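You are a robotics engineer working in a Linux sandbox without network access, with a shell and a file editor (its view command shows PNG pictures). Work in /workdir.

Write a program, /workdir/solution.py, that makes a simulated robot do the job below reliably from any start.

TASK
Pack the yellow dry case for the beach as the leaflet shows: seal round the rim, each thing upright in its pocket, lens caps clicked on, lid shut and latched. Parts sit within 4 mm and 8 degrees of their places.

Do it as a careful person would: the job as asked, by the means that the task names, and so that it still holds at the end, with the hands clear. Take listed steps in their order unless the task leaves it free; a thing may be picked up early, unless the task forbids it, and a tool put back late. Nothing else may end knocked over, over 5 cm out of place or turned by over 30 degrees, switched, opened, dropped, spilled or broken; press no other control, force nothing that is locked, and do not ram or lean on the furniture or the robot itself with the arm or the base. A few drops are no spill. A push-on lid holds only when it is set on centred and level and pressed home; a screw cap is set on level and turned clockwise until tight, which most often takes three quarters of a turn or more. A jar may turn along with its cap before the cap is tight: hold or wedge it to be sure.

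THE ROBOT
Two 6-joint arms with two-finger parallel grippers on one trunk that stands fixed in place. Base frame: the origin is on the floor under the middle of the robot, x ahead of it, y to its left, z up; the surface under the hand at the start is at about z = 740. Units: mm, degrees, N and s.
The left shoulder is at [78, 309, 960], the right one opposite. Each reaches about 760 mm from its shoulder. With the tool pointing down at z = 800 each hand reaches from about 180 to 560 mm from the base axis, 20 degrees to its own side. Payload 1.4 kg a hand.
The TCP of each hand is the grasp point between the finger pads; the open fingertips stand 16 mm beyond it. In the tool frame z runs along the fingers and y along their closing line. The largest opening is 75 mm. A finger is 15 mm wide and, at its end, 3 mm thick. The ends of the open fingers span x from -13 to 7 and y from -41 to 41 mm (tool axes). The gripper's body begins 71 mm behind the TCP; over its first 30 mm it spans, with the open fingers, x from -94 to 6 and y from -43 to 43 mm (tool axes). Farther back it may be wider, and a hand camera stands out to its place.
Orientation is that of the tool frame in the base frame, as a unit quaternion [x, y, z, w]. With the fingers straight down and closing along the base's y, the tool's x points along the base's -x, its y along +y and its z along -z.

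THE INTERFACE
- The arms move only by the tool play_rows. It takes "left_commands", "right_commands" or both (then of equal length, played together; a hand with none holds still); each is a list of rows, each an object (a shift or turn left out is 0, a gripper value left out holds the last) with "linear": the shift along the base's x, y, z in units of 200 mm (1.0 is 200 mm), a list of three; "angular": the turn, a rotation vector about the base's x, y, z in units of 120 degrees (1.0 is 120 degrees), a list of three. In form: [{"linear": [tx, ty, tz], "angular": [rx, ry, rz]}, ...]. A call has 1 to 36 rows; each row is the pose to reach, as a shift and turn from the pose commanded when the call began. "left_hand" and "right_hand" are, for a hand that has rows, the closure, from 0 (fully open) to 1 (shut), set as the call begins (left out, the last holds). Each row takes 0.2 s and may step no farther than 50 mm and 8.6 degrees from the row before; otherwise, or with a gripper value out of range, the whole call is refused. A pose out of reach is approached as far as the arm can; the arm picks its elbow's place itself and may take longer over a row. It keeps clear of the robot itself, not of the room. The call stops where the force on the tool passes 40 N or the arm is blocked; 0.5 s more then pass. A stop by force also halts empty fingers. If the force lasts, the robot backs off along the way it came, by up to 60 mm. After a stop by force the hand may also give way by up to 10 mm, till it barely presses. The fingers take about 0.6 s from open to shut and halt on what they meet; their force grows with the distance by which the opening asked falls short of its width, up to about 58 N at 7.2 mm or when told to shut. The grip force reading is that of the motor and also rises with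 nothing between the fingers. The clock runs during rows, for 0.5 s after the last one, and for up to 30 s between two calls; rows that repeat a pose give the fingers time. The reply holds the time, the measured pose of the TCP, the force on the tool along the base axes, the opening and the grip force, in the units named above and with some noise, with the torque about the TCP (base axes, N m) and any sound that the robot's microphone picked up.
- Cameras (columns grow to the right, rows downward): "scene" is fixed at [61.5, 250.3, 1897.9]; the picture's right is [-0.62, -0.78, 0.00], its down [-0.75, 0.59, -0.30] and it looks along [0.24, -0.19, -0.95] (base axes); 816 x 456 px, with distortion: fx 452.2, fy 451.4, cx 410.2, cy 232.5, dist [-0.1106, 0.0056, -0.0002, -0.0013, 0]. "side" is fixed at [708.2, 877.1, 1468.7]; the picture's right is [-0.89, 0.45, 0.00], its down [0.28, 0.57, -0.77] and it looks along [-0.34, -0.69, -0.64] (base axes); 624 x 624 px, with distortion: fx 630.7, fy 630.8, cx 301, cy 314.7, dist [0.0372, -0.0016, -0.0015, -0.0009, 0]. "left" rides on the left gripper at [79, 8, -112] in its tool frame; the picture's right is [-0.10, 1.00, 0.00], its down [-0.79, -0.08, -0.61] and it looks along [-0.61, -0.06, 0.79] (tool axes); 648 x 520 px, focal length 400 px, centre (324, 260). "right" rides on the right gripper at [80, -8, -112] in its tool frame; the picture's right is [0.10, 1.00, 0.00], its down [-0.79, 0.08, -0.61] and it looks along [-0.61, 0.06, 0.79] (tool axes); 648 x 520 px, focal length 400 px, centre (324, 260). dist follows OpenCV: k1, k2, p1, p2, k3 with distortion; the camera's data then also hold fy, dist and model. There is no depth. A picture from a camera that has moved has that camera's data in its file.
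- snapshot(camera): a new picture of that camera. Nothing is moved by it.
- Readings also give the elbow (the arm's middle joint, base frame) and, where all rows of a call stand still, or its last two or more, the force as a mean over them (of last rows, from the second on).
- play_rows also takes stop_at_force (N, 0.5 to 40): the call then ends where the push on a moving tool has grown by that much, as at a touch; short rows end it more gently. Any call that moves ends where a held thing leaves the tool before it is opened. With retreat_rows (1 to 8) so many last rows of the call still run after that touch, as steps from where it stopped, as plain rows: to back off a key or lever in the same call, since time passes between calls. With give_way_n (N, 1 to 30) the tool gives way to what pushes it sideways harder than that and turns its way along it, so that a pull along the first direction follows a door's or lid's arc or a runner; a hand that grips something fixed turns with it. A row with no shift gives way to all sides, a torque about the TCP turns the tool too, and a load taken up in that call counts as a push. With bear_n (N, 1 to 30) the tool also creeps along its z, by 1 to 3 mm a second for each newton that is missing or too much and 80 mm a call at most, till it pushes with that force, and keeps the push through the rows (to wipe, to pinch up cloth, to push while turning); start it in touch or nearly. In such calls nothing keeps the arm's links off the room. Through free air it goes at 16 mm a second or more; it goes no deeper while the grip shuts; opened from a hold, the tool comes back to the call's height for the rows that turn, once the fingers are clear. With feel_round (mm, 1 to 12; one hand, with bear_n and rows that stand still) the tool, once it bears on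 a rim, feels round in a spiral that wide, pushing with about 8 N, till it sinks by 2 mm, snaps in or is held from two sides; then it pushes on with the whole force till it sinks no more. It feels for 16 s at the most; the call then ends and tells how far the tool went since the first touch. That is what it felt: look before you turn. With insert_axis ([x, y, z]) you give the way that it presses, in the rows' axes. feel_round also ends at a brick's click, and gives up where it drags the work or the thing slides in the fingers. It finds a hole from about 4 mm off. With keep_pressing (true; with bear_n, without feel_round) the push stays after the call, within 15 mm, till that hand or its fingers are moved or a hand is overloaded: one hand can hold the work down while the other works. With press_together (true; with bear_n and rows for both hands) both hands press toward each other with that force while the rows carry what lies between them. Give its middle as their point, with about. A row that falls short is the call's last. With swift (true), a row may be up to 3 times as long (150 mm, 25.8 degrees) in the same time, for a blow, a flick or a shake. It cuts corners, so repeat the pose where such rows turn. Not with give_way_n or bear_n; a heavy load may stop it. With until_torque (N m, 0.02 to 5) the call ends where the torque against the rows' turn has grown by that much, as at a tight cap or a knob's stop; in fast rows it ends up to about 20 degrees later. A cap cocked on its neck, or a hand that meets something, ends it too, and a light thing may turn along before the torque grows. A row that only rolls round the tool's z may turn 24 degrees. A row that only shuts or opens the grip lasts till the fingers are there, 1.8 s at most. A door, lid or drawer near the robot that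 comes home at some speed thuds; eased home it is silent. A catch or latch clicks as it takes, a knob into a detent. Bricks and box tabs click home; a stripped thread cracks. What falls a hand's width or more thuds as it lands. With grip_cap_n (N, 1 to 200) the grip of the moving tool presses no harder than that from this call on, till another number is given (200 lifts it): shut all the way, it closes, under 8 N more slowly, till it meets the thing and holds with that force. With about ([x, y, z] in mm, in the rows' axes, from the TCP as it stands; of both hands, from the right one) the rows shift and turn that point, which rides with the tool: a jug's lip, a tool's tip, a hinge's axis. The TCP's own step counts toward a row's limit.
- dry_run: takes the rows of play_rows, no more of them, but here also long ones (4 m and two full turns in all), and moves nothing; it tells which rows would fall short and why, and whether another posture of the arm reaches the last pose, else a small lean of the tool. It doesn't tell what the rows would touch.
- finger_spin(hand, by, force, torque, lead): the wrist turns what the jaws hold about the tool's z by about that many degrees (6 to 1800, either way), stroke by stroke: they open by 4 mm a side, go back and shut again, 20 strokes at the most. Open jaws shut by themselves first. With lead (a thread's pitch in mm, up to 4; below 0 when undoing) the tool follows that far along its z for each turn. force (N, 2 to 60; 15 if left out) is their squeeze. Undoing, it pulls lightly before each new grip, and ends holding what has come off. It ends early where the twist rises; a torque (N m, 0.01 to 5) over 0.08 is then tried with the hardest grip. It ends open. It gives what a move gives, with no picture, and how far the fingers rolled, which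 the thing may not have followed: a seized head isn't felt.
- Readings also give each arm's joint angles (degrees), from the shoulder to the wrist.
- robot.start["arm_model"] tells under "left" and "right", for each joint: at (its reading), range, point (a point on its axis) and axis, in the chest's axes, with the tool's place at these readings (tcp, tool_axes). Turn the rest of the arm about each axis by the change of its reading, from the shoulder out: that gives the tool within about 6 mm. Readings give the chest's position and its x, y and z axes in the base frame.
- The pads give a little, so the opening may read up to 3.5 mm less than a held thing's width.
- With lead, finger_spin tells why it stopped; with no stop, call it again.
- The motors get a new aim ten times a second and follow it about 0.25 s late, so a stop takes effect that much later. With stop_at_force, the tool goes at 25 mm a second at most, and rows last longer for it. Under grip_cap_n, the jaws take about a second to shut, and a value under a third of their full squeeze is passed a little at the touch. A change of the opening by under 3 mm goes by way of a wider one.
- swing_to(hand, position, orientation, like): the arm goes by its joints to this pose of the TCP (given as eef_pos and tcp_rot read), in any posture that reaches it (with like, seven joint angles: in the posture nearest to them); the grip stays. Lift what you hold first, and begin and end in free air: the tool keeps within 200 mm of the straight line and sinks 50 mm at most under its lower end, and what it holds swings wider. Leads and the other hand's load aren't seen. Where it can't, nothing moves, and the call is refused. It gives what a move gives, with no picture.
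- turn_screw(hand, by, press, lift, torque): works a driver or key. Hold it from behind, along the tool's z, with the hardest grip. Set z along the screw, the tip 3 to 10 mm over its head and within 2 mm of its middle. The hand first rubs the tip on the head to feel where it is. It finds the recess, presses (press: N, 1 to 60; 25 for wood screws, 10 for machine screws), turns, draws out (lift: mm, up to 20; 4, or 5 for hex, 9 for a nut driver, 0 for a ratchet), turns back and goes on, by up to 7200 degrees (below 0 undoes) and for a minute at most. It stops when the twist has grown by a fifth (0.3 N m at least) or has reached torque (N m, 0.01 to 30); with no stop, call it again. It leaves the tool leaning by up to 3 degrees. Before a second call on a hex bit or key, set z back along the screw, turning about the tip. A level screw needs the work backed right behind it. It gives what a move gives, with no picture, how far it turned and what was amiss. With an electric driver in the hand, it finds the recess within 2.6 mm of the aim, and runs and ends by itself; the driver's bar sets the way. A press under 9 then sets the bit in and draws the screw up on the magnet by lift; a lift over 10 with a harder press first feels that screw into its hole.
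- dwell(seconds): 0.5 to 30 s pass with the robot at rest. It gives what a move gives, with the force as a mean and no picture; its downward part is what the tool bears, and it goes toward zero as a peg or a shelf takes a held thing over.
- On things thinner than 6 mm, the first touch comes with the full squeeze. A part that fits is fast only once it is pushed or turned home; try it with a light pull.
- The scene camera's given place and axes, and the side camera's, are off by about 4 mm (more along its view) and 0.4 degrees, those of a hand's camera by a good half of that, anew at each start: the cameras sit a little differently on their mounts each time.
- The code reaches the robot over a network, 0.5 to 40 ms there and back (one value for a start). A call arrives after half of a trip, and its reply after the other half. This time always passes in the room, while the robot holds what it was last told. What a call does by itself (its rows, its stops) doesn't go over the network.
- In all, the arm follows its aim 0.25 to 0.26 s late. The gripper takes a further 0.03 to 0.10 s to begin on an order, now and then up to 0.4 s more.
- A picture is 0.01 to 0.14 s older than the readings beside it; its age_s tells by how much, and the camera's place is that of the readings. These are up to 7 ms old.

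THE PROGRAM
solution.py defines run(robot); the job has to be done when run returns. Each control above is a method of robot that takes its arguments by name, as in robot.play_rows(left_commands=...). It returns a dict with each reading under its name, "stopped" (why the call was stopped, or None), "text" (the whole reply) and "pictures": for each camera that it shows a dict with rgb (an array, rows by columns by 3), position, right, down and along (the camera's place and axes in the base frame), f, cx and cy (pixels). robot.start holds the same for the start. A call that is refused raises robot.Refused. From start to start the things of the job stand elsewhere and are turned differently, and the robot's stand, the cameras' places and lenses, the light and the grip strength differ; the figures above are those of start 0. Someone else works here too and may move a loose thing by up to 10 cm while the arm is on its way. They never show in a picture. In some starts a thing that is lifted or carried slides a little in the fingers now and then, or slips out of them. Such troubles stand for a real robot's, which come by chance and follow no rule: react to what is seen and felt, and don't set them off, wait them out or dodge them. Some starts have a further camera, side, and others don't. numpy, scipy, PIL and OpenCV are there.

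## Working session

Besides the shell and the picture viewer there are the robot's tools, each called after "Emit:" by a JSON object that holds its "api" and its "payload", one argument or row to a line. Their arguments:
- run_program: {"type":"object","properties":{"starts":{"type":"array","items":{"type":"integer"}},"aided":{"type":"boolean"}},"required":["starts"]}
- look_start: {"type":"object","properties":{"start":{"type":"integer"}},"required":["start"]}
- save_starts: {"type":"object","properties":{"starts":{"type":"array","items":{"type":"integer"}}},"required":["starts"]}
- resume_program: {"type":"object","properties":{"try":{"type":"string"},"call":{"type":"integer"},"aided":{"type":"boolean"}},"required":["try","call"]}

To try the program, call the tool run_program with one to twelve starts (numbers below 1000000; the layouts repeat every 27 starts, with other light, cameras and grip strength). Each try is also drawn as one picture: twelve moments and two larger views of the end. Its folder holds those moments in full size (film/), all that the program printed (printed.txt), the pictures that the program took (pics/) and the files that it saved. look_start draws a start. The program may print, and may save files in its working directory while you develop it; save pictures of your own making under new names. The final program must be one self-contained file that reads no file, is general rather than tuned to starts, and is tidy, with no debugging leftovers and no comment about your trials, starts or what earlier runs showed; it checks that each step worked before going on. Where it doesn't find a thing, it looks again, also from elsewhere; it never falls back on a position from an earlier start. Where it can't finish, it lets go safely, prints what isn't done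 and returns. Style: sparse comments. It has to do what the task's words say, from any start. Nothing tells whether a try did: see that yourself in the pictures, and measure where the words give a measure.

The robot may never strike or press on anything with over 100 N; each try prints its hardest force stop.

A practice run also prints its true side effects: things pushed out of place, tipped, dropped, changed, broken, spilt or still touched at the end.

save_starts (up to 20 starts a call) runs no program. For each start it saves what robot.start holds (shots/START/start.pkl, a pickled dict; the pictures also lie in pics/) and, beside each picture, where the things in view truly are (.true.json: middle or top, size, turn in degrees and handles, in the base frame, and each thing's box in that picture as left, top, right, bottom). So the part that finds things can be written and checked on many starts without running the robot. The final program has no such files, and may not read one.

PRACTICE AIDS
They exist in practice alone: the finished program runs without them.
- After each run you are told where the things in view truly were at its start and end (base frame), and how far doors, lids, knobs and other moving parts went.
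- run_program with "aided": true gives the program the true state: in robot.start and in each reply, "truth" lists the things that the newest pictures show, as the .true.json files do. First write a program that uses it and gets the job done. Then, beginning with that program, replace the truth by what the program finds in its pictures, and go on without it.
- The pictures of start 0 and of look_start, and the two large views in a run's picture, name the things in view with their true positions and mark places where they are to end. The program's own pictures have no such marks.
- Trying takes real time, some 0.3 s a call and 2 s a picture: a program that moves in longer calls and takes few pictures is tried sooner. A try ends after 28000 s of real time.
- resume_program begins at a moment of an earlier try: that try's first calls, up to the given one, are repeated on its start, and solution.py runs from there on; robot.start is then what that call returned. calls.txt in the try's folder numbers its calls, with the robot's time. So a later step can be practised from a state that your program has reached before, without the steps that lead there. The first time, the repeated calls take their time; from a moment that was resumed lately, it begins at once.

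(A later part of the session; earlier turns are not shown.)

```bash
cd /workdir && cat src/f_world.py | head -420
```

```text
# ---------------------------------------------------------------- what is where

@lru_cache
def rim_points(name):
    a, b, height = SHAPES[name].size / (2, 2, 1)
    if name == "seal":
        rims = [rectangle_edges((0, 0), (136, 93), 0, GREY, 12, 0), rectangle_edges((0, 0), (a, 8), 0, GREY, 400, 0)]
    elif SHAPES[name].is_round:
        rims = [circle_edges((0, 0), a, z, GREY, 12) for z in (0, height)]
    else:
        rims = [rectangle_edges((0, 0), (a, b), z, GREY, min(12, 2 * a), 0) for z in (0, height)]
    return np.vstack(rims)[:, :3]


class Thing:
    def __init__(self, name, T):
        self.name, self.T, self.shape = name, T, SHAPES[name]
        self.is_sure, self.may_be_upended, self.origin = T is not None, False, np.zeros(2)
        self.failed_grips, self.traces = [], []

    @property
    def centre(self):
        return apply(self.T, (0, 0, self.shape.height / 2))

    @property
    def foot(self):
        return np.r_[self.centre[:2], self.balls(self.T)[:, 2].min()]

    def is_alike(self, T, U):
        return norm(Thing(self.name, T).centre - Thing(self.name, U).centre) < 10 and T[:3, 2] @ U[:3, 2] > 0.97

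    def misgivings(self, poses):
        """A cost for tool poses that are turned much like one that failed."""
        return sum(2 * np.exp(3 * ((poses * T)[..., :3, :3].sum((-1, -2)) - 3)) for T in self.failed_grips)

    def solids(self, margin=0.0):
        if self.name == "seal":
            return [Solid(self.T @ shift(*at), (-a, -b, 0), (a, b, 12), margin=margin) for a, b, at in SEAL_BARS]
        a, b, height = self.shape.size / (2, 2, 1)
        return [Solid(self.T, (-a, -b, 0), (a, b, height), self.shape.is_round, margin)]

    def balls(self, T):
        """Points on the thing's edges if it stood at T, as balls."""
        points = apply(T, rim_points(self.name))
        return np.c_[points, np.zeros(len(points))]


def lid_solids(T):
    return [Solid(T, (-134, -91, LID_TOP - 4), (134, 91, LID_TOP)), Solid(T, (-22, -111, 48), (22, -90, 56)),
            *[Solid(T @ shift(side * LATCH_X), (-15, -101, 48), (15, -90, 54)) for side in (-1, 1)],
            *[Solid(T @ shift(*at), (1 - a, 1 - b, 47), (a - 1, b - 1, LID_TOP - 2)) for a, b, at in SEAL_BARS[:4]]]


def latch_solids(T):
    return [Solid(T, (-15, -8, 0), (15, -2, 56)), Solid(T, (-15, -8, 0), (15, 5, 40))]


def tray_solids(T):
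    (a, b), (c, d) = LIP, LIP_OUTER
    solids = [Solid(T, (-BODY[0], -BODY[1], 0), (*BODY, FOAM_Z)), Solid(T, (-100, 96, 20), (100, 108, 54))]
    for S in (T, T @ rot(2, 180)):
        solids += [Solid(S, (a, -d, 0), (c, d, LIP_Z)), Solid(S, (-c, b, 0), (c, d, LIP_Z))]
    return solids + [Solid(T @ shift(side * LATCH_X), (-22, -108, 12), (22, -94, 30)) for side in (-1, 1)]


def fine_grain(view, thing):
    return min(max(thing.shape.size.max() / 36, norm(thing.centre - view.eye) / 220), 4)


class World:
    """Keeps the places of everything, and calibrates the arms by what they see."""

    def __init__(self, robot):
        self.robot, self.state = robot, dict(robot.start)
        self.arms = [Arm(robot, hand, self.state) for hand in HANDS]
        self.case = self.leaflet = self.scene = None
        self.scene_error = np.eye(4)
        self.loose, self.filled = [], []
        self.lid, self.latches = LID_OPEN, {-1: LATCH_OPEN, 1: LATCH_OPEN}
        self.wall_y, self.front_x, self.stand_leeway = -520.0, 150, 36
        self.covariance = np.diag(np.square(ERROR_SPREAD * 2 + [7, 7, 0.6]))

    # ---- obstacles

    def other(self, arm):
        return self.arms[arm is self.arms[0]]

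    def packed(self):
        return [Thing(name, self.case @ shift(x, y, z)) for name, x, y, z in self.filled]

    def room_solids(self):
        base = np.eye(4)
        solids = [Solid(base, (-999, -1500, 0), (1500, 1500, TABLE_Z)),
                  Solid(base, (-200, -420, 793), (161, 420, 853), margin=4), Solid(base, (-70, -40, 0), (10, 40, 1400)),
                  Solid(base, (-999, -1500, 0), (1500, self.wall_y, 1400))]
        if self.leaflet is not None:
            solids.append(Solid(self.leaflet @ LEAFLET_LEAN, (-212, 0, 0), (212, 4, 298), margin=10))
        return solids

    def case_solids(self, lid=True, latches=(-1, 1)):
        if self.case is None:
            return []
        solids = tray_solids(self.case) + [s for thing in self.packed() for s in thing.solids()]
        solids += [s for side in latches for s in latch_solids(self.case @ latch_frame(side, self.latches[side]))]
        return solids + lid_solids(self.case @ lid_frame(self.lid)) * lid

    def fixtures(self, but=(), **parts):
        """Everything that stands about, except the given things."""
        return self.room_solids() + self.case_solids(**parts) + [
            s for thing in self.loose if thing not in but for s in thing.solids(1.5 * (thing.name != "stand"))]

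    def solids(self, arm=None, but=(), **parts):
        """The same with the other arm."""
        return self.fixtures(but, **parts) + [
            s for a in self.arms if a is not arm for s in a.solids(a.pose)]

    def shelves(self):
        """The bodies of the case and the stand, each with the height and colour of its top."""
        stands = [(t.solids()[0], TABLE_Z + t.shape.height, WOOD) for t in self.loose if t.name == "stand"]
        return [(tray_solids(self.case)[0], TABLE_Z + FOAM_Z, FOAM)] + stands

    def surface(self, point):
        """Height and colour of what is under a point."""
        below = np.r_[point[:2], TABLE_Z + 9]
        return next((top for body, *top in self.shelves() if body.distance(below) < 0), (TABLE_Z, GREY))

    def ground(self, thing):
        return GREY if thing.shape.is_large else self.surface(thing.centre)[1]

    def above_shelves(self, solids):
        return [s for s in solids if all(s.distance(body.T[:3, 3]) > -8.5 for body, _, _ in self.shelves())]

    def sunk(self, thing):
        """How deep the thing's foot stands in a slot or pocket."""
        return 0 if thing.shape.is_large else max(self.surface(thing.centre)[0] - max(thing.foot[2], TABLE_Z), 0)

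    def stands_free(self, thing):
        return thing.foot[2] < TABLE_Z + 6 and lean_of(thing.T) < 20 and not self.sunk(thing)

    def riders(self, stand):
        return [t for t in self.loose if stand.name == "stand" and t is not stand and self.surface(t.centre)[1] == WOOD]

    def bedded(self, name, T, most=5):
        """The pose laid flat on what is under it; None if that is too much of a change."""
        thing, up = Thing(name, T), T[2, :3]
        up = up * ((1, 1, 0) if thing.shape.is_round and abs(up[2]) < 0.7 else abs(up) == abs(up).max())
        thing.T = exp6(np.r_[thing.centre, np.cross(T[:3, :3] @ up, UP) / RAD]) @ shift(*-thing.centre) @ T
        B = shift(z=(TABLE_Z if thing.shape.is_large else self.surface(thing.centre)[0]) - thing.foot[2]) @ thing.T
        return B if abs(thing.balls(B) - thing.balls(T)).max() < most else None

    def screens(self, arm=None, but=()):
        """What blocks the view; the lid is clear."""
        return self.solids(arm, but, lid=False)[1:]

    # ---- calibration

    def correct(self, arm, view, fit):
        """Kalman update of the joint errors and the case's place. Gives the case's pose as this view shows it."""
        seen = arm.mount @ inv(view.T) @ fit.T
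        x = prior = np.r_[self.arms[0].errors, self.arms[1].errors, self.case[:2, 3], yaw_of(self.case)]
        own = slice(0, 12) if arm is self.arms[0] else slice(12, 24)

        def misfit(x):
            return log6(inv(flat(*x[24:])) @ arm.true(view.read, x[own]) @ seen)

        noise = 3 * fit.covariance + np.diag(np.square([1.1, 1.1, 0.9, 0.2, 0.2, 0.2]))
        P = self.covariance + np.diag(np.square(([0.015] * 6 + [0] * 6) * 2 + [0.15, 0.15, 0.05]))
        for k in range(3):
            r = misfit(x)
            H = np.array([misfit(x + 0.01 * e) - r for e in np.eye(len(x))]).T * 100
            if k == 0 and r @ np.linalg.solve(H @ P @ H.T + noise, r) > 45:
                NOTE("case moved", r=r)
                P += np.diag(np.square([0] * 24 + [50, 50, 20]))
            K = P @ H.T @ inv(H @ P @ H.T + noise)
            x = prior - K @ (r + H @ (prior - x))
        self.covariance = P - K @ H @ P
        self.arms[0].errors, self.arms[1].errors, self.case = x[:12], x[12:24], flat(*x[24:])
        view.T = arm.true(view.read) @ arm.mount
        return arm.true(view.read) @ seen

    def fit_case(self, view, extra=(), but=(), doubt=1.0):
        """Edge fit of the case, widening the search if need be; None if it is not seen."""
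        things = self.loose + self.packed() * bool(self.lid)
        screens = [s for thing in things if thing not in but for s in thing.solids()] + list(extra)
        source = case_source(view, self.filled, screens + self.room_solids()[1:2], not self.lid)
        spread = np.array([1.5, 1.5, 1.2, 0.3, 0.3, 0.5])
        fit = Fit([source], self.case, spread * doubt)
        if fit.quality < 0.62:
            turns = rot(2, yaw_of(self.case) + np.arange(-24, 25, 3))
            starts = [self.case]
            for _, T in search(view, CASE, self.case[:2, 3], 125, turns, 4, screens)[:1]:
                # Either the case has shifted, or the camera points another way than is read.
                a, b = (apply(C, (0, 0, FOAM_Z)) - view.eye for C in (self.case, T))
                swivel = exp6(np.r_[0, 0, 0, np.cross(a, b) / (a @ b) / RAD]) @ rot(2, yaw_of(inv(self.case) @ T))
                starts += [T, shift(*view.eye) @ swivel @ shift(*-view.eye) @ self.case][:2 if doubt > 3 else 1]
            wide = [Fit([source], T, spread * [3, 3, doubt, doubt, doubt, 3]) for T in starts]
            fit = max([fit] + [f for f in wide if f.count > 70], key=lambda f: f.quality + 0.08 * (f is fit))
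        NOTE("case", fit=fit, d=log6(inv(self.case) @ fit.T))
        return fit if fit.quality > 0.5 and fit.count > 30 else None

    def follow_case(self, arm, view, thing):
        """If the thing is at the case, sets the view so that it shows the case just where it is reckoned to be."""
        if self.shelves()[0][0].distance(thing.centre) < 60:
            fit = self.fit_case(view, but=[thing], doubt=1.5)
            if fit:
                seen = self.correct(arm, view, fit)
                view.T = self.case @ inv(seen) @ view.T

    def view_case(self, point, arm=None):
        """Takes a fresh fix of the case, looking at a point of it. Gives the view and the case's pose in it."""
        views = []
        for distance in (270, 310, 350):
            arm, view = self.look_at(apply(self.case, point), distance, (), views, arm)
            views.append(view)
            fit = self.fit_case(view, doubt=1.5)
            if fit:
                return view, self.correct(arm, view, fit)
        raise Setback("the %s case is not to be seen" % ("open" if self.lid else "shut"))

    def calibrate(self, arm):
        """Looks at the case from postures that differ as much as possible."""
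        if not arm.fit_mount(arm.view_of(self.robot.start["pictures"][arm.hand])):
            arm.fit_mount(arm.look())
        used, good = [], 0
        while good < 5:
            if len(used) == 10:
                raise Setback("the %s camera does not find the case" % arm.hand)
            distance, room = ((340, 50), (290, 40), (250, 30))[min(good, 2)]
            poses = self.vantages(arm, apply(self.case, (0, 0, FOAM_Z)), (distance, distance + 60), room)
            q = ik(arm.base, poses) * [3, 2, 2, 1.5, 1.5, 1]
            k = norm(q[:, None] - used, axis=2).min(1).argmax() if used else 0
            used.append(q[k])
            arm.travel(poses[k], self.solids(arm), 75, pace=40 if good else 18)
            view = arm.look()
            fit = self.fit_case(view, doubt=(6, 3.5, 2.5, 2, 2)[good])
            if fit:
                self.correct(arm, view, fit)
                good += 1

    # ---- looking

    def vantages(self, arm, point, distances, room=20, but=(), steepest=42):
        """Clear poses whose camera looks at the point, the most downward views first."""
        eye, ray = arm.mount[:3, 3], arm.mount[:3, :3] @ (0, -0.28, 0.96)
        away = point - arm.base[:3, 3]
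        heading = np.arctan2(away[1], away[0]) / RAD
        yaw, lean, side = np.mgrid[-100:101:20, -15:61:7.5, -20:21:20].reshape(3, -1)
        turns = rot(2, heading) @ rot(1, -lean) @ rot(0, side) @ rot(2, yaw) @ rot(1, 180)
        poses = np.vstack([shift(*point) @ turns @ shift(*-(eye + d * ray)) for d in distances])
        slant = np.arccos(-poses[:, 2, :3] @ ray) / RAD
        keep = (arm.slack(poses) > 7) & (slant < steepest)
        poses = poses[keep][np.argsort(slant[keep] + 0.12 * abs(ik(arm.base, poses[keep])[:, 5]))]
        poses = poses[arm.room(poses, 75, self.solids(arm), enough=room + 1.0) > room]
        eyes = (poses @ arm.mount)[:, :3, 3]
        walls = [solid_planes(s, 6) for s in self.solids(arm, but)[1:] if s.distance(point) > 12]
        open_view = ~hidden(eyes, point, walls)
        if not open_view.any() and steepest < 60:
            return self.vantages(arm, point, [*distances, max(distances) + 80], room, but, steepest + 10)
        if not len(poses):
            raise Setback("nowhere to look from")
        return poses[open_view] if open_view.any() else poses

    def park(self, arm, turn=0):
        if norm(gap(arm.pose, arm.park_pose(turn))) > 25:
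            arm.travel(arm.park_pose(turn), self.solids(arm))

    def make_way(self, arm, T):
        """Turns the other arm away if it is near where this one is to work."""
        other = self.other(arm)
        if arm.room(T, 75, other.solids(other.pose), enough=80.0)[0] < 80:
            self.park(other, PARK_TURNS[-1])

    def view_scene(self, rank=0):
        """A picture from above, with the arms where they hide least (or second least, and so on)."""
        x, y = np.mgrid[200:720:25, -450:700:25].reshape(2, -1)
        eye = np.array(self.robot.start["pictures"]["scene"]["position"])
        for arm in self.arms:
            def cover(turn):
                bodies = [solid_planes(s) for s in arm.solids(arm.park_pose(turn))]
                return hidden(np.c_[x, y, TABLE_Z + 0 * x], eye, bodies).sum()
            self.park(arm, sorted(PARK_TURNS, key=cover)[rank % 3])
        picture = self.robot.snapshot(camera="scene")["pictures"]["scene"]
        return View(picture, self.scene_error @ camera_pose(picture))

    def find_furniture(self):
        sightings = []
        for attempt in range(3):
            view, screens = self.view_scene(-attempt), self.screens()
            sightings += [(fit, view, screens) for fit in case_fits(view, screens)]
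            self.leaflet = leaflet_pose(view, screens) if self.leaflet is None else self.leaflet
            if self.leaflet is not None and any(fit.quality > 0.55 for fit, _, _ in sightings):
                break
        if not sightings:
            raise Setback("the case is not to be seen")
        fit, self.scene, screens = max(sightings, key=lambda s: s[0].quality)
        self.case = fit.T
        self.front_x = table_front(self.scene, screens + self.case_solids())

    def screens_near(self, thing, radius, arm):
        but = [thing] + [rider for rider in self.riders(thing) if rider.name == "phone"]
        screens = [s for s in self.screens(arm, but) if s.distance(thing.centre) < radius + 330]
        return screens if self.sunk(thing) > 4 else [s for s in screens if s.distance(thing.foot) > 4]

    def fit_thing(self, view, thing, T, screens, spread, pivot):
        """Edge fit by the thing's colours; where shade or clutter spoil that, by any edges, which counts for less."""
        ground = self.ground(Thing(thing.name, T))
        fit = Fit([shape_source(view, thing.shape, screens, ground=ground)], T, spread, pivot)
        if fit.quality > 0.6:
            return fit
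        plain = Fit([shape_source(view, thing.shape, screens, ground=None)], T, spread, pivot)
        plain.quality -= 0.15
        return max(fit, plain, key=lambda f: f.quality)

    def match(self, view, thing, radius, screens):
        """Merit and pose of the best match for the thing: as it was or, given a radius, upright on the table."""
        shape, sunk = thing.shape, self.sunk(thing) > 4
        grain = max(shape.size.max() / 90, norm(thing.centre - view.eye) / 170)
        bedded = self.bedded(thing.name, thing.T)
        if radius:
            found = search(view, shape, thing.foot[:2], radius, turns_for(shape, grain), grain, screens)
            found = [f for f in found if f[0] > 0.42 and self.is_vacant(thing, f[1])]
        else:
            was = Thing(thing.name, thing.T if bedded is None else bedded)
            foot, ground = was.foot, self.ground(was)
            found = search(view, shape, foot[:2], 10, [shift(*-foot) @ was.T], grain, screens, foot[2], ground)
            found = [f for f in found[:2] if f[0] > 0.42]
            if not any(score > 0.6 for score, _ in found):
                found.append((0.55, was.T))

        def refined(T):
            tilts = (0.3, 0.3) if radius or bedded is not None else (5, 0.3) if sunk else (3, 3)
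            spin = 0 if shape.is_round and abs(T[2, 2]) > 0.9 else 250 / shape.size.max()
            level = shift(*Thing(thing.name, T).foot) @ rot(2, yaw_of(T))
            return self.fit_thing(view, thing, T, screens, (2, 2, 1.2, *tilts, spin), level)

        fits = [(score + fit.quality, fit) for score, T in found[:3] for fit in [refined(T)]]
        merit, fit = max(fits, key=lambda f: f[0], default=(0, None))
        NOTE("spot", name=thing.name, radius=radius, merit=round(merit, 2), fit=fit)
        return (merit, fit.T) if fit and fit.quality > 0.45 else (0, None)

    def spot(self, view, thing, radius=0, arm=None, least=1.22):
        """The thing's pose in this view; None if it is not there, or if what is there may as well be another."""
        screens = self.screens_near(thing, radius, arm)
        merit, T = self.match(view, thing, radius, screens)
        if merit > least and radius and thing.name in LOOK_ALIKES:
            rivals = [Thing(name, T) for name in LOOK_ALIKES if name != thing.name]
            least = max(self.match(view, rival, 0, screens)[0] for rival in rivals) + 0.1
        return T if merit > least and not self.is_twin(thing, T) else None

    def twins(self, thing):
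        others = [t for t in self.loose + self.packed() if t.is_sure and t is not thing]
        return [t.solids()[0] for t in others if t.name == thing.name]

    def is_twin(self, thing, T):
        """Whether the pose shares its room with another thing of the same kind."""
        core = 0.6 * thing.balls(T)[:, :3] + 0.4 * Thing(thing.name, T).centre
        return any(np.mean(twin.distance(core) < 1) > 0.15 for twin in self.twins(thing))

    def shows_through(self, view, thing):
        """How plainly the view shows those edges of the case that a bulky thing would hide."""
        if thing.shape.size.min() < 15:
            return 0
        E = case_edges(apply(inv(self.case), view.eye), self.filled)
        points, others = apply(self.case, E[:, :3]), [s for t in self.packed() for s in t.solids()]
        E = E[view.sees(points, others) & hidden(points, view.eye, [solid_planes(s, -0.5) for s in thing.solids()])]
        return Fit([(view, np.eye(4), lambda *_: E)], self.case, (0.3, 0.3, 0.1, 0, 0, 0)).quality

    def wood_share(self, view, thing):
        """How much of the silhouette of a thing at the stand has the stand's colour."""
        if all(body.distance(thing.foot) > 30 for body, _, _ in self.shelves()[1:]):
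            return 0
        points = np.vstack([k * thing.balls(thing.T)[:, :3] + (1 - k) * thing.centre for k in (0.2, 0.5, 0.8)])
        r, g, b = colours_at(view, points).T
        darkest = 0.3 * any(max(colour) < 0.3 for _, colour, _ in thing.shape.parts)
        return np.sum((g > darkest) & (1.12 * g < r) & (r < 1.7 * g) & (g > 1.15 * b)) / len(points)

    def slot_of(self, thing):
        """The thing's pose in the stand's frame if it stands in a slot of its kind, or else None."""
        lies = inv(self.find("stand").T) @ thing.T
        for name, x, y in STAND_SLOTS:
            if name == thing.name and norm(lies[:2, 3] - (x, y)) < 25 and lean_of(lies) < 25 and self.sunk(thing) > 4:
                return flat(x, y, yaw_of(lies) - wrap(yaw_of(lies), 180), STAND_FLOOR_Z)
        return None

    def overlean(self, thing, poses):
        """How far pads at these poses lean the thing outward beyond its slot's play, which wedges it in the stand."""
        slot = self.slot_of(thing)
        if slot is None:
            return 0
        outward = self.find("stand").T[:3, 1] * slot[1, 3]
        lean = -np.arcsin(poses[..., 2, 1] * np.sign(poses[..., :3, 1] @ outward)) / RAD
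        return np.maximum(lean - SLOT_PLAY[thing.name], 0)

    def spot_in_slot(self, view, thing, slot, arm):
        """Seen edge-on, a thing in the stand is placed by the stand; its own edges only tell how it leans."""
        stand = self.find("stand")
        source = shape_source(view, BARE_STAND, self.screens(arm, [stand]))
        level, spread = flat(*stand.T[:2, 3], yaw_of(stand.T)), np.array([3, 3, 1.5, 0.4, 0.4, 1.5])
        starts = [Fit([source], level, spread * wide).T for wide in (1, (4, 4, 3, 1, 1, 2))]
        fit = max((Fit([source], T, spread) for T in starts), key=lambda f: f.quality)
        NOTE("slot", d=log6(inv(stand.T) @ fit.T), fit=fit)
        if fit.quality < 0.5:
            return None
        self.put(stand, fit.T)
        T, screens, play = fit.T @ slot, self.screens(arm, [thing]), (0.1, 0.7, 0.1, 4, 0.1, 0.5)
        fits = [self.fit_thing(view, thing, T @ rot(0, lean), screens, play, T) for lean in (0, -10, 10)]
        fit = max(fits, key=lambda f: f.quality + 0.15 * (f is fits[0]))
        NOTE("spot", name=thing.name, fit=fit)
        return fit.T if fit.quality > 0.35 else None

    def likeness(self, view, thing, screens):
        """How much the picture looks like the thing, just where it is."""
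        shape, foot = thing.shape, thing.foot
        found = search(view, shape, foot[:2], 3, [shift(*-foot) @ thing.T], fine_grain(view, thing), screens, foot[2],
                       self.ground(thing), by_edges=True)
        return found[0][0] if found else 0.2

    def guesses(self, view, thing, radius, screens):
```

```bash
cd /workdir && cp solution.py final_v12.py && ls -la runs/045_start2026 runs/045_start2026/film | head -40; for d in runs/*; do n=${d##*start}; [[ $n =~ ^[0-9]+$ ]] && (( n % 27 == 1 )) && echo $d $(tail -1 $d/printed.txt | cut -c1-150); done; cat mk.py; echo ----; cat mk2.py; ls dev
```

```text
runs/045_start2026:
total 1432
drwxr-xr-x   4 agent agent    4096 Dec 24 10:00 .
drwxr-xr-x 212 agent agent   12288 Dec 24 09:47 ..
-rw-r--r--   1 agent agent    7643 Jan  1  1970 calls.txt
drwxr-xr-x   2 agent agent    4096 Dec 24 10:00 film
-rw-r--r--   1 agent agent 1275692 Jan  1  1970 film.png
drwxr-xr-x   2 agent agent   12288 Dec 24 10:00 pics
-rw-r--r--   1 agent agent     126 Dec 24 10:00 printed.txt
-rw-r--r--   1 agent agent  141446 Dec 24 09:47 solution.py

runs/045_start2026/film:
total 2696
drwxr-xr-x 2 agent agent   4096 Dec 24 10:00 .
drwxr-xr-x 4 agent agent   4096 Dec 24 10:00 ..
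-rw-r--r-- 1 agent agent 240795 Jan  1  1970 00_0s.png
-rw-r--r-- 1 agent agent 219031 Jan  1  1970 01_52s.png
-rw-r--r-- 1 agent agent 219797 Jan  1  1970 02_101s.png
-rw-r--r-- 1 agent agent 238853 Jan  1  1970 03_145s.png
-rw-r--r-- 1 agent agent 237076 Jan  1  1970 04_215s.png
-rw-r--r-- 1 agent agent 218673 Jan  1  1970 05_282s.png
-rw-r--r-- 1 agent agent 236383 Jan  1  1970 06_338s.png
-rw-r--r-- 1 agent agent 217392 Jan  1  1970 07_456s.png
-rw-r--r-- 1 agent agent 216991 Jan  1  1970 08_584s.png
-rw-r--r-- 1 agent agent 217328 Jan  1  1970 09_671s.png
-rw-r--r-- 1 agent agent 234363 Jan  1  1970 10_747s.png
-rw-r--r-- 1 agent agent 232095 Jan  1  1970 11_834s.png
runs/015_start1 Stopped: no hand can bring the seal to its place. Not done: seal, wide lens, macro lens, large cap, small cap, power bank, phone, battery, battery, ba
runs/016_start1 done
runs/017_start1 Refused: row 1 steps farther than a row can; nothing moved
runs/018_start1
runs/025_start28 SKIP the macro lens is not to be found
runs/027_start1 done
runs/028_start28 done
runs/036_start163 The case is packed, shut and latched.
runs/037_start163 The case is packed, shut and latched.
runs/038_start217 SKIP the phone does not stay in its place
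runs/039_start1000 The case is packed, shut and latched.
runs/041_start1027 SKIP the seal is not to be found
runs/042_start1054 done
runs/045_start2026 Stopped: no hand can bring the battery to its place. Not done: battery, canister, card reader, card, card, lid, latch, latch.
from lib import *
# usage: mk.py RUN tagprefix n1 n2 ... : draws the marks of fits
def marks(D,e,size=440,pad=25,full=False):
    n=max(k for k,c in snaps(D) if k<=e['n']);im=gam(getpic(D,n)['rgb'],.65)
    if not e.get('marks'): return cv2.resize(im[::-1,::-1],(size,size*520//648))
    uv,o,w=e['marks'][0];lo,hi=(np.array([0,0]),np.array([648,520])) if full else (uv.min(0)-pad,uv.max(0)+pad);z=size/(hi-lo).max();c=(lo+hi)/2
    A=np.array([[-z,0,size/2+z*c[0]],[0,-z,size/2+z*c[1]]]);im=cv2.warpAffine(im,A,(size,size),flags=cv2.INTER_CUBIC)
    for u,x,ww in zip(uv@A[:,:2].T+A[:,2],o,w): cv2.circle(im,tuple((u*8).round().astype(int)),7,(0,255,0) if abs(x)<.8 and ww>.3 else (255,0,0),-1,cv2.LINE_AA,3)
    return im
if __name__=='__main__':
    D=loadrun(sys.argv[1]);N=[int(a) for a in sys.argv[3:] if a.isdigit()];full='full' in sys.argv
    E=[e for e in D['log'] if e.get('tag','').startswith(sys.argv[2]) and (not N or e['n'] in N)]
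    nm=[a[5:] for a in sys.argv if a.startswith('name=')]
    if nm: E=[e for e in E if nm[0] in e.get('name','')]
    E=E[:12];size=600 if len(E)<3 else 440 if len(E)<7 else 340
    mont([marks(D,e,size,full=full) for e in E],min(len(E),3 if len(E)<7 else 4),labels=[f"{e['n']} {e.get('name','')}" for e in E])
----
from mk import *
# usage: mk2.py size cols run:tag:n[:f] ...
ims=[];L=[];C={}
for a in sys.argv[3:]:
    r,s,tag,n,*f=a.split(':');k=f'{r}_start{s}';D=C.get(k) or C.setdefault(k,pickle.load(open(f'runs/{k}/log.pkl','rb')))
    D['dir']='runs/'+k;D['calls']={e['n']:e for e in D['log'] if 'call' in e}
    e=next((e for e in D['log'] if e.get('tag','').startswith(tag) and e['n']>=int(n)),None) if tag else dict(n=int(n))
    ims.append(marks(D,e,int(sys.argv[1]),pad=45,full=bool(f)));L.append(f"{s} {tag} {e['n']}")
mont(ims,int(sys.argv[2]),labels=L)
e1.py
e2.py
e3.py
e4.py
e5.py
e6.py
e7.py
e8.py
fault.py
kin0.py
mv0.py
rec.py
skip.py
vis0.py
```

```bash
cd /workdir && for r in 036_start163 037_start163 038_start217 039_start1000 041_start1027 042_start1054; do echo == $r; grep -n -A7 "plan.*battery" runs/$r/printed.txt | tail -8 | cut -c1-230; done; cat dev/rec.py; cat g.sh; cat dev/skip.py | head -40
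```

```text
== 036_start163
== 037_start163
== 038_start217
== 039_start1000
== 041_start1027
== 042_start1054


import pickle as _pk, time as _tm, traceback as _tb, sys as _sys, copy as _cp
np.set_printoptions(precision=1,suppress=True,linewidth=250)
_NM={'wide lens':'wide lens','macro lens':'macro lens','large lens cap':'large cap','small lens cap':'small cap','orange power bank':'power bank','spare phone':'phone','spare battery':'battery','silica gel canister':'canister','pocket card reader':'card reader','camera card':'card','case seal':'seal','dry case':'case','slotted block':'stand'}
def _tT(t): return flat(*t['centre'][:2],t['yaw'],t['foot_top_z'][0])
LIMIT=2400
class Rec:
    """records calls"""
    def __init__(s,robot):
        s._r=robot; s.start=robot.start; s.Refused=robot.Refused; s.log=[]; s.t0=_tm.time(); s.n=0; s.out=open('o.txt','w')
    def __getattr__(s,name):
        def f(**k):
            s.n+=1
            if _tm.time()-s.t0>LIMIT: raise RuntimeError('dev time limit')
            try: r=getattr(s._r,name)(**k)
            except s.Refused as e: s.log.append(dict(n=s.n,call=name,args=k,refused=str(e))); print(s.n,'REFUSED',e,file=s.out); raise
            s.log.append(dict(n=s.n,call=name,args=k,reply={a:(b if a!='pictures' else {c:{x:y for x,y in p.items() if x!='rgb'} for c,p in b.items()}) for a,b in r.items()}))
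            ex=[x for x in r['text'].split('\n') if not x.startswith(('left_','right_','chest','t:','taken','stops so far','head pan')) and 'joints allow' not in x]
            if ex and name!='snapshot': print(s.n,'TEXT',' | '.join(ex)[:260],file=s.out,flush=True)
            return r
        return f
def NOTE(tag,fit=None,world=None,**k):
    e=dict(n=REC.n,tag=tag,**k);s=' '.join(f'{a}={str(b).replace("np.float64","")}' for a,b in k.items())
    if fit:
        s+=f' q={fit.quality:.2f}/{fit.count}';e['T']=fit.sources[0][1]@fit.T;e['eye']=fit.sources[0][0].T
        e['marks']=[(x.uv.astype(np.float32),*np.float32(x.measure(3))) for x in fit.sights(fit.step)]
    if world:
        w=_cp.copy(world);w.robot=w.scene=w.state=None
        e['world']=_cp.deepcopy(dict(vars(w),arms=[{a:b for a,b in vars(x).items() if a not in('robot','state')} for x in w.arms],loose=[(t.name,t.T) for t in w.loose]))
    REC.log.append(e);print(REC.n,tag,' '.join(s.split()).replace('[ ','['),file=REC.out,flush=True)
def restore(robot,d):
    w=World(robot)
    for k,v in d.items():
        if k not in('robot','scene','state','arms','loose'): setattr(w,k,v)
    for a,x in zip(w.arms,d['arms']): vars(a).update(x)
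    w.loose=[Thing(*t) for t in d['loose']]
    return w
_run=globals().get('run')
def run(robot):
    global REC
    REC=Rec(robot); t=_tm.process_time()
    try: globals().get('main',_run)(REC)
    except Exception: _tb.print_exc(limit=-4,file=_sys.stdout);_tb.print_exc(limit=-4,file=REC.out)
    finally: print(REC.n,'cpu',round(_tm.process_time()-t),file=REC.out,flush=True);_pk.dump(dict(start=robot.start,log=REC.log),open('log.pkl','wb'))
def _sb(s,why): Exception.__init__(s,why); NOTE("SETBACK",why=why)
Setback.__init__=_sb
#!/bin/bash
# g.sh RUN : the unusual lines of each start
for d in /workdir/runs/$1*; do echo "== $(basename $d)"; awk '
/ plan /{ if(p!="" && ($1-n>33 || odd)) print p" ["$1-n"]" buf; p=$0; n=$1; buf=""; odd=($0~/passes=[1-9]|name=tab/); next}
/SETBACK|SLID|SKIP|moved|elsewhere|REFUSED|Error|latch angle|found/ || (/TEXT/ && !/heard: (snap|click)$/ && !/TEXT head pan[^|]*$/){ if(p=="") print; else {buf=buf"\n    "substr($0,1,130); odd=1}}
/cpu/{print p buf; print}' $d/o.txt | cut -c1-150; done

def finish(world):
    for place in PLACES:
        if place not in world.filled:
            try: pack(world, place)
            except Setback as t:
                NOTE("SKIP",why=str(t)); print("SKIP",t)
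                if 'lens' in place[0]: return
    shut_lid(world)
    for side in (-1, 1):
        shut_latch(world, side)
    print("done")
```

```bash
cd /workdir && sed -n 420,676p src/f_world.py; sed -n 165,198p src/i_close.py
```

```text
    def guesses(self, view, thing, radius, screens):
        """Poses for a thing that may lie any way up on the table, the stand or the case, the best first."""
        shape, point, grain = thing.shape, thing.centre, fine_grain(view, thing)
        found = []
        for z, ground in [(TABLE_Z, GREY)] + [top for body, *top in self.shelves() if body.distance(point) < radius]:
            above = screens if z == TABLE_Z else self.above_shelves(screens)
            for rest in shape.tumbles(30):
                turns, lies_flat = turns_for(shape, grain, rest), abs(rest[2, :3]).max() > 0.99
                for score, T in search(view, shape, point[:2], radius, turns, grain, above, z, ground, by_edges=True):
                    if T[0, 3] > self.front_x and self.surface(Thing(thing.name, T).centre)[0] == z:
                        found.append((score + 0.08 * lies_flat, T))
        return [T for _, T in sorted(found, key=lambda f: -f[0])[:10]]

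    def weigh(self, view, thing, T, screens, eye, depth):
        """Refines a guessed pose, most freely along the ray from the eye; gives its merit and the new pose."""
        guess = Thing(thing.name, T)
        ray = guess.centre - eye
        heading, slant = np.arctan2(ray[1], ray[0]) / RAD, np.arccos(ray[2] / norm(ray)) / RAD
        pivot = shift(*guess.centre) @ rot(2, heading) @ rot(1, slant)
        spread = np.r_[2.3, 2.3, depth, np.full(3, min(400 / thing.shape.size[0], 6))]
        screens = screens if self.surface(guess.centre)[0] == TABLE_Z else self.above_shelves(screens)
        fit = self.fit_thing(view, thing, T, screens, spread, pivot)
        fitted = Thing(thing.name, fit.T)
        merit = self.likeness(view, fitted, screens) + fit.quality * min(fit.count / 30, 1)
        points = (thing.balls(fit.T)[:, :3] + fitted.centre) / 2
        borrowed = 0.3 * hidden(1.3 * points - 0.3 * view.eye, view.eye, map(solid_planes, self.twins(thing))).mean()
        borrowed += self.is_twin(thing, fit.T) + 1.5 * max(self.shows_through(view, fitted) - 0.5, 0)
        borrowed += 1.5 * max(self.wood_share(view, fitted) - 0.35, 0)
        return merit - self.oddness(thing, fit.T) - borrowed, fit.T

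    def spot_fallen(self, view, thing, radius, arm, hints=()):
        """Merit and pose of the best match for a thing that may lie anyhow, tested and ranged by a second view."""
        def is_hinted(T):
            return any(thing.is_alike(T, hint) for hint in hints)

        screens = [s for s in self.screens(arm, [thing]) if s.distance(thing.centre) < radius + 330]
        poses = self.guesses(view, thing, radius, screens)
        poses += [T for T in hints if norm(T[:2, 3] - thing.centre[:2]) < radius]
        firsts = sorted((self.weigh(view, thing, T, screens, view.eye, 5) for T in poses), key=lambda f: -f[0])
        firsts = [(merit, T) for k, (merit, T) in enumerate(firsts) if merit > 0.8 and (k < 5 or is_hinted(T))]
        NOTE("guess", name=thing.name, merits=np.array([100 * f[0] for f in firsts]))
        if not firsts:
            return 0, None
        second = self.look_at(Thing(thing.name, firsts[0][1]).centre, 250, [thing], [view], arm)[1]
        self.follow_case(arm, second, thing)
        both = [(first + merit + 0.3 * is_hinted(T), T) for first, guess in firsts
                for merit, T in [self.weigh(second, thing, guess, screens, view.eye, 10)]]
        merit, T = max(both, key=lambda f: f[0])
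        laid = self.bedded(thing.name, T, 18)
        if laid is not None and not is_hinted(T):
            leaning, _ = self.match(second, Thing(thing.name, T), 0, screens)
            lying, laid = self.match(second, Thing(thing.name, laid), 0, screens)
            if lying > max(leaning - 0.15, 1):
                ray, laid_ray = (Thing(thing.name, U).centre - view.eye for U in (T, laid))
                T = laid if norm(np.cross(ray, laid_ray)) < 7 * norm(ray) else T
        bedded = self.bedded(thing.name, T)
        NOTE("fallen", name=thing.name, merits=np.array([100 * f[0] for f in both]), at=Thing(thing.name, T).centre, up=T[2, :3], bedded=bedded is not None)
        return merit, T if bedded is None else bedded

    def oddness(self, thing, T):
        """What speaks against a pose: it leans, stands on its head, hangs in the air, or runs into something solid."""
        hollows = [Thing(name, self.case @ shift(x, y, z)) for name, x, y, z in set(POCKETS) - set(self.filled)]
        hollows += [Thing(name, self.find("stand").T @ shift(x, y, STAND_FLOOR_Z)) for name, x, y in STAND_SLOTS]
        balls, solids = thing.balls(T), self.fixtures([thing])
        outside = clearance(balls[:, None], [hollow.solids()[0] for hollow in hollows]) > 4
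        room = clearance(balls[:, None], solids)
        misfit = max(room.min() - 6, -room[outside].min(initial=0) - 6, 0)
        leans = outside.all() and self.bedded(thing.name, T) is None
        return min(misfit / 20, 0.4) + 0.15 * leans + 0.1 * (T[2, 2] < -0.5)

    def is_vacant(self, thing, T):
        """Whether the thing could stand at T without running into another."""
        but = [t for t in self.loose if t is thing or not t.is_sure] + self.riders(thing)
        balls = thing.balls(T)
        if thing.name != "seal":
            plan = np.vstack([balls, balls.mean(0)]) * (1, 1, 0, 0)
            balls = np.vstack([plan + (0, 0, TABLE_Z + z, 0) for z in (7, min(thing.shape.height, 35))])
        return T[0, 3] > self.front_x and clearance(balls[None], self.fixtures(but, lid=False)[4:])[0] > -5

    def find(self, name):
        return next((thing for thing in self.loose if thing.name == name), None)

    def put(self, thing, T):
        """Takes note of a new pose; what stands in the stand goes with it."""
        for rider in self.riders(thing):
            rider.T = T @ inv(thing.T) @ rider.T
        thing.T, thing.is_sure = T, True
        self.wall_y = min(self.wall_y, T[1, 3] - 235)

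    def check_others(self, view, arm, but=None):
        """Follows the things that stand in plain view, in case one has been moved."""
        for thing in self.loose:
            ray = thing.centre - view.eye
            if thing is but or not self.stands_free(thing) or norm(ray) > 480 or ray[2] > -0.5 * norm(ray):
                continue
            screens = self.screens(arm, [thing] + self.riders(thing))
            if view.sees(thing.balls(thing.T)[:, :3] + UP, screens).mean() > 0.8:
                for radius in (0, 115) if thing.is_sure else (25,):
                    T = self.spot(view, thing, radius, arm)
                    if T is not None:
                        self.put(thing, flat(*T[:2, 3], yaw_of(T)))
                        break

    def look_at(self, point, distance, but=(), earlier=(), arm=None):
        """A picture of the point from another side than the earlier ones; a thing is looked at aslant."""
        arm = arm or min(self.arms, key=lambda a: norm(point - a.base[:3, 3]))
        self.park(self.other(arm))
        poses = self.vantages(arm, point, (distance, distance + 50), but=but)
        eyes = (poses @ arm.mount)[:, :2, 3]
        apart = np.minimum(0.6 * distance, 2 * norm(eyes - point[:2], axis=1) + distance * (not but))
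        for view in earlier:
            apart = np.minimum(apart, norm(eyes - view.eye[:2], axis=1))
        arm.travel(poses[apart.argmax()], self.solids(arm), 75)
        return arm, arm.look()

    def leads(self, view, thing):
        """Likely upright poses of the thing anywhere on the table in the scene picture."""
        shape, grain = thing.shape, 5 if thing.shape.is_large else 3.2
        screens = self.screens(but=[t for t in self.loose if t is thing or not t.is_sure] + self.riders(thing))
        found = sweep(view, shape, (self.front_x, -560), (860, 920), 370, turns_for(shape, grain), grain, screens)
        return [f for f in found[:10] if self.is_vacant(thing, f[1])]

    def changes(self, thing):
        """Places where the scene picture has changed by about the thing's size, the likeliest first."""
        before, now = self.scene, self.view_scene()
        old, new = (cv2.GaussianBlur(view.tones, (0, 0), 0.8) for view in (before, now))
        change = np.maximum(new - cv2.dilate(old, None), cv2.erode(old, None) - new).max(2)
        x, y = np.mgrid[self.front_x - 20:900:4, -620:960:4]
        points = np.dstack([x, y, TABLE_Z + 15 + 0 * x])
        for body, z, _ in self.shelves():
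            points[body.distance(points) < 0, 2] = z + 12
        seen = now.sees(points.reshape(-1, 3), self.solids()[len(self.fixtures()):]).reshape(x.shape)
        change = np.clip(View.sample(change, now.project(points)) / 0.12 - 0.5, 0, 1) * seen
        change = cv2.GaussianBlur(change, (0, 0), thing.shape.size.max() / 10)
        peaks = (change >= cv2.dilate(change, np.ones((15, 15)))) & (change > max(0.25 * change.max(), 0.02))
        odds = change[peaks] / (1 + 3 * (norm(points[peaks, :2] - thing.origin, axis=1) < 15))
        NOTE("changes", at=points[peaks][np.argsort(-odds)[:4], :2].tolist(), odds=np.sort(100 * odds)[::-1][:4])
        return points[peaks][np.argsort(-odds)[:3]]

    def blind_spots(self, count):
        """Middles of the largest patches near the things that the scene camera does not see."""
        x, y = np.mgrid[self.front_x + 40:760:20, -500:850:20].reshape(2, -1)
        points = np.c_[x, y, TABLE_Z + 8 + 0 * x]
        points = points[clearance(np.c_[points, 0 * x][:, None], self.fixtures()[1:]) > 20]
        points = points[~self.scene.sees(points, self.screens())]
        weight = np.full(len(points), 0.02) + sum(np.exp(-norm(points - t.centre, axis=1) / 100) for t in self.loose)
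        near, spots = norm(points[:, None] - points, axis=2) < 110, []
        while len(spots) < count and weight.any():
            k = (near @ weight).argmax()
            spots.append(points[k])
            weight[near[k]] = 0
        return spots

    def likely_places(self, thing):
        """Points to look for a thing at, each with a radius: where the scene camera suggests, then everywhere."""
        last = [] if thing.T is None else [(thing.centre, 125)]
        if thing.is_sure:
            changes = [(point, 25 + 0.4 * thing.shape.size.max()) for point in self.changes(thing)]
            thing.traces = changes + thing.traces[:3]
            yield from changes + last + thing.traces + [(apply(self.case, (0, 0, FOAM_Z)), 140)]
        yield from ((T[:3, 3], 70) for score, T in self.leads(self.view_scene(), thing)[:4] if score > 0.55)
        yield from last + [(point, 130) for point in self.blind_spots(3)]
        yield from ((T[:3, 3], 70) for _, T in self.leads(self.view_scene(-1), thing)[:3])
        yield from (((x, y, TABLE_Z), 130) for x in range(self.front_x + 90, 760, 190) for y in range(-420, 800, 200))

    def sight(self, thing, hints):
        """Looks about for a convincing match, or else takes the best doubtful one; gives pose, view and arm."""
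        was, views, doubtful, stands = thing.T, [], [], thing.name == "stand" or not thing.is_sure
        for point, radius in self.likely_places(thing):
            thing.T = flat(*point[:2], 0, max(point[2] - thing.shape.height / 2, TABLE_Z))
            with suppress(Setback):
                arm, view = self.look_at(thing.centre, 400 if thing.name == "seal" else 290, [thing], views)
                views.append(view)
                self.follow_case(arm, view, thing)
                T = self.spot(view, thing, radius, arm, 1.3 if stands else 1.6)
                if T is None and not stands:
                    merit, T = self.spot_fallen(view, thing, radius, arm, hints)
                    doubtful += [(merit, T, view, arm)] * bool(merit > 1.8)
                    T = T if merit > 2.2 else self.spot(view, thing, radius, arm, 1.3)
                if T is not None:
                    return T, view, arm
        if not doubtful:
            thing.T = was
            raise Setback("the %s is not to be found" % thing.name)
        return max(doubtful, key=lambda d: d[0])[1:]

    def sight_seal(self, seal):
        """The same for the seal, which is traced by its colour; None if that fails."""
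        views = [self.view_scene()]
        T = trace_seal(views)
        with suppress(Setback):
            while T is not None and len(views) < 3:
                seal.T = T
                arm, view = self.look_at(seal.centre, 420, [seal], views[1:])
                self.follow_case(arm, view, seal)
                views.append(view)
                T = trace_seal(views)
                source = shape_source(view, seal.shape, self.screens(arm, [seal]), ground=None)
                fit = Fit([source], T, (3, 3, 6, 2, 2, 1))
                NOTE("traced", at=fit.T[:3, 3], lean=round(lean_of(fit.T)), fit=fit)
                if fit.quality > 0.6 and fit.count > 100:
                    bedded = self.bedded("seal", fit.T, 9)
                    return fit.T if bedded is None else bedded, view, arm
        return None

    def seek(self, thing, hints=()):
        """Finds a thing that is not where it was thought to be; the hints are poses that it may well have."""
        riders = [(rider, inv(thing.T) @ rider.T) for rider in self.riders(thing)]
        self.loose = [t for t in self.loose if t not in dict(riders)]
        T, view, arm = (thing.name == "seal" and self.sight_seal(thing)) or self.sight(thing, hints)
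        self.put(thing, T)
        thing.may_be_upended |= lean_of(T) > 40
        for rider, seat in riders:
            rider.T = T @ seat
            self.loose.append(rider)
        self.check_others(view, arm, thing)

    def place_roughly(self):
        """Shares out the scene picture's best matches among the things; gives those that got none."""
        names = ["stand"] + [place[0] for place in PLACES if SHAPES[place[0]].turn != 360]
        found = sorted(((score + (name in names[:2]), name, T) for name in set(names)
                        for score, T in self.leads(self.scene, Thing(name, None))), key=lambda f: -f[0])
        for _, name, T in found:
            if name in names and self.is_vacant(Thing(name, T), T):
                names.remove(name)
                self.loose.append(Thing(name, T))
        return [Thing(name, None) for name in names]

    def survey(self):
        self.find_furniture()
        unplaced, before = self.place_roughly(), self.case
        for arm in self.arms:
            self.park(self.other(arm))
            self.calibrate(arm)
        self.scene_error = self.case @ inv(before)
        if self.leaflet is not None:
            self.leaflet = self.scene_error @ self.leaflet
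        for thing in self.loose:
            thing.T, thing.is_sure = self.scene_error @ thing.T, False
        doubtful = sorted(self.loose, key=lambda t: (t.name != "stand", t.T[1, 3]))
        for thing in doubtful:
            if not thing.is_sure:
                arm, view = self.look_at(thing.centre, 400 if thing.name == "seal" else 330, [thing])
                T = self.spot(view, thing, 25, arm)
                if T is not None:
                    self.put(thing, flat(*T[:2, 3], yaw_of(T)))
                    self.fill_stand(thing)
                self.check_others(view, arm, thing)
        self.loose = [thing for thing in self.loose if thing.is_sure]
        for thing in [t for t in doubtful if not t.is_sure] + unplaced:
            self.seek(thing)
            self.loose.append(thing)
            self.fill_stand(thing)

    def fill_stand(self, thing):
        if thing.name == "stand":
            self.loose += [Thing(name, thing.T @ shift(x, y, STAND_FLOOR_Z)) for name, x, y in STAND_SLOTS]
            latch.angle = 0
            return
        latch.angle = max(latch_angle(world, side), 5)
        NOTE("latch", angle=latch.angle)
    raise Setback("a latch does not catch")


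# ---------------------------------------------------------------- the job

def run(robot):
    world = World(robot)
    try:
        world.survey()
        NOTE("ck", world=world)
        finish(world)
    except (Setback, robot.Refused) as trouble:
        missing = [place[0] for place in PLACES if place not in world.filled]
        missing += ["lid"] * bool(world.lid) + ["latch" for angle in world.latches.values() if angle]
        print("Stopped: %s. Not done: %s." % (trouble, ", ".join(missing)))
    for arm in world.arms:
        try:
            world.park(arm)
        except Setback as trouble:
            print("The %s arm stays where it is: %s." % (arm.hand, trouble))


def finish(world):
    for place in PLACES:
        if place not in world.filled:
            pack(world, place)
    shut_lid(world)
    for side in (-1, 1):
        shut_latch(world, side)
    print("The case is packed, shut and latched.")
```

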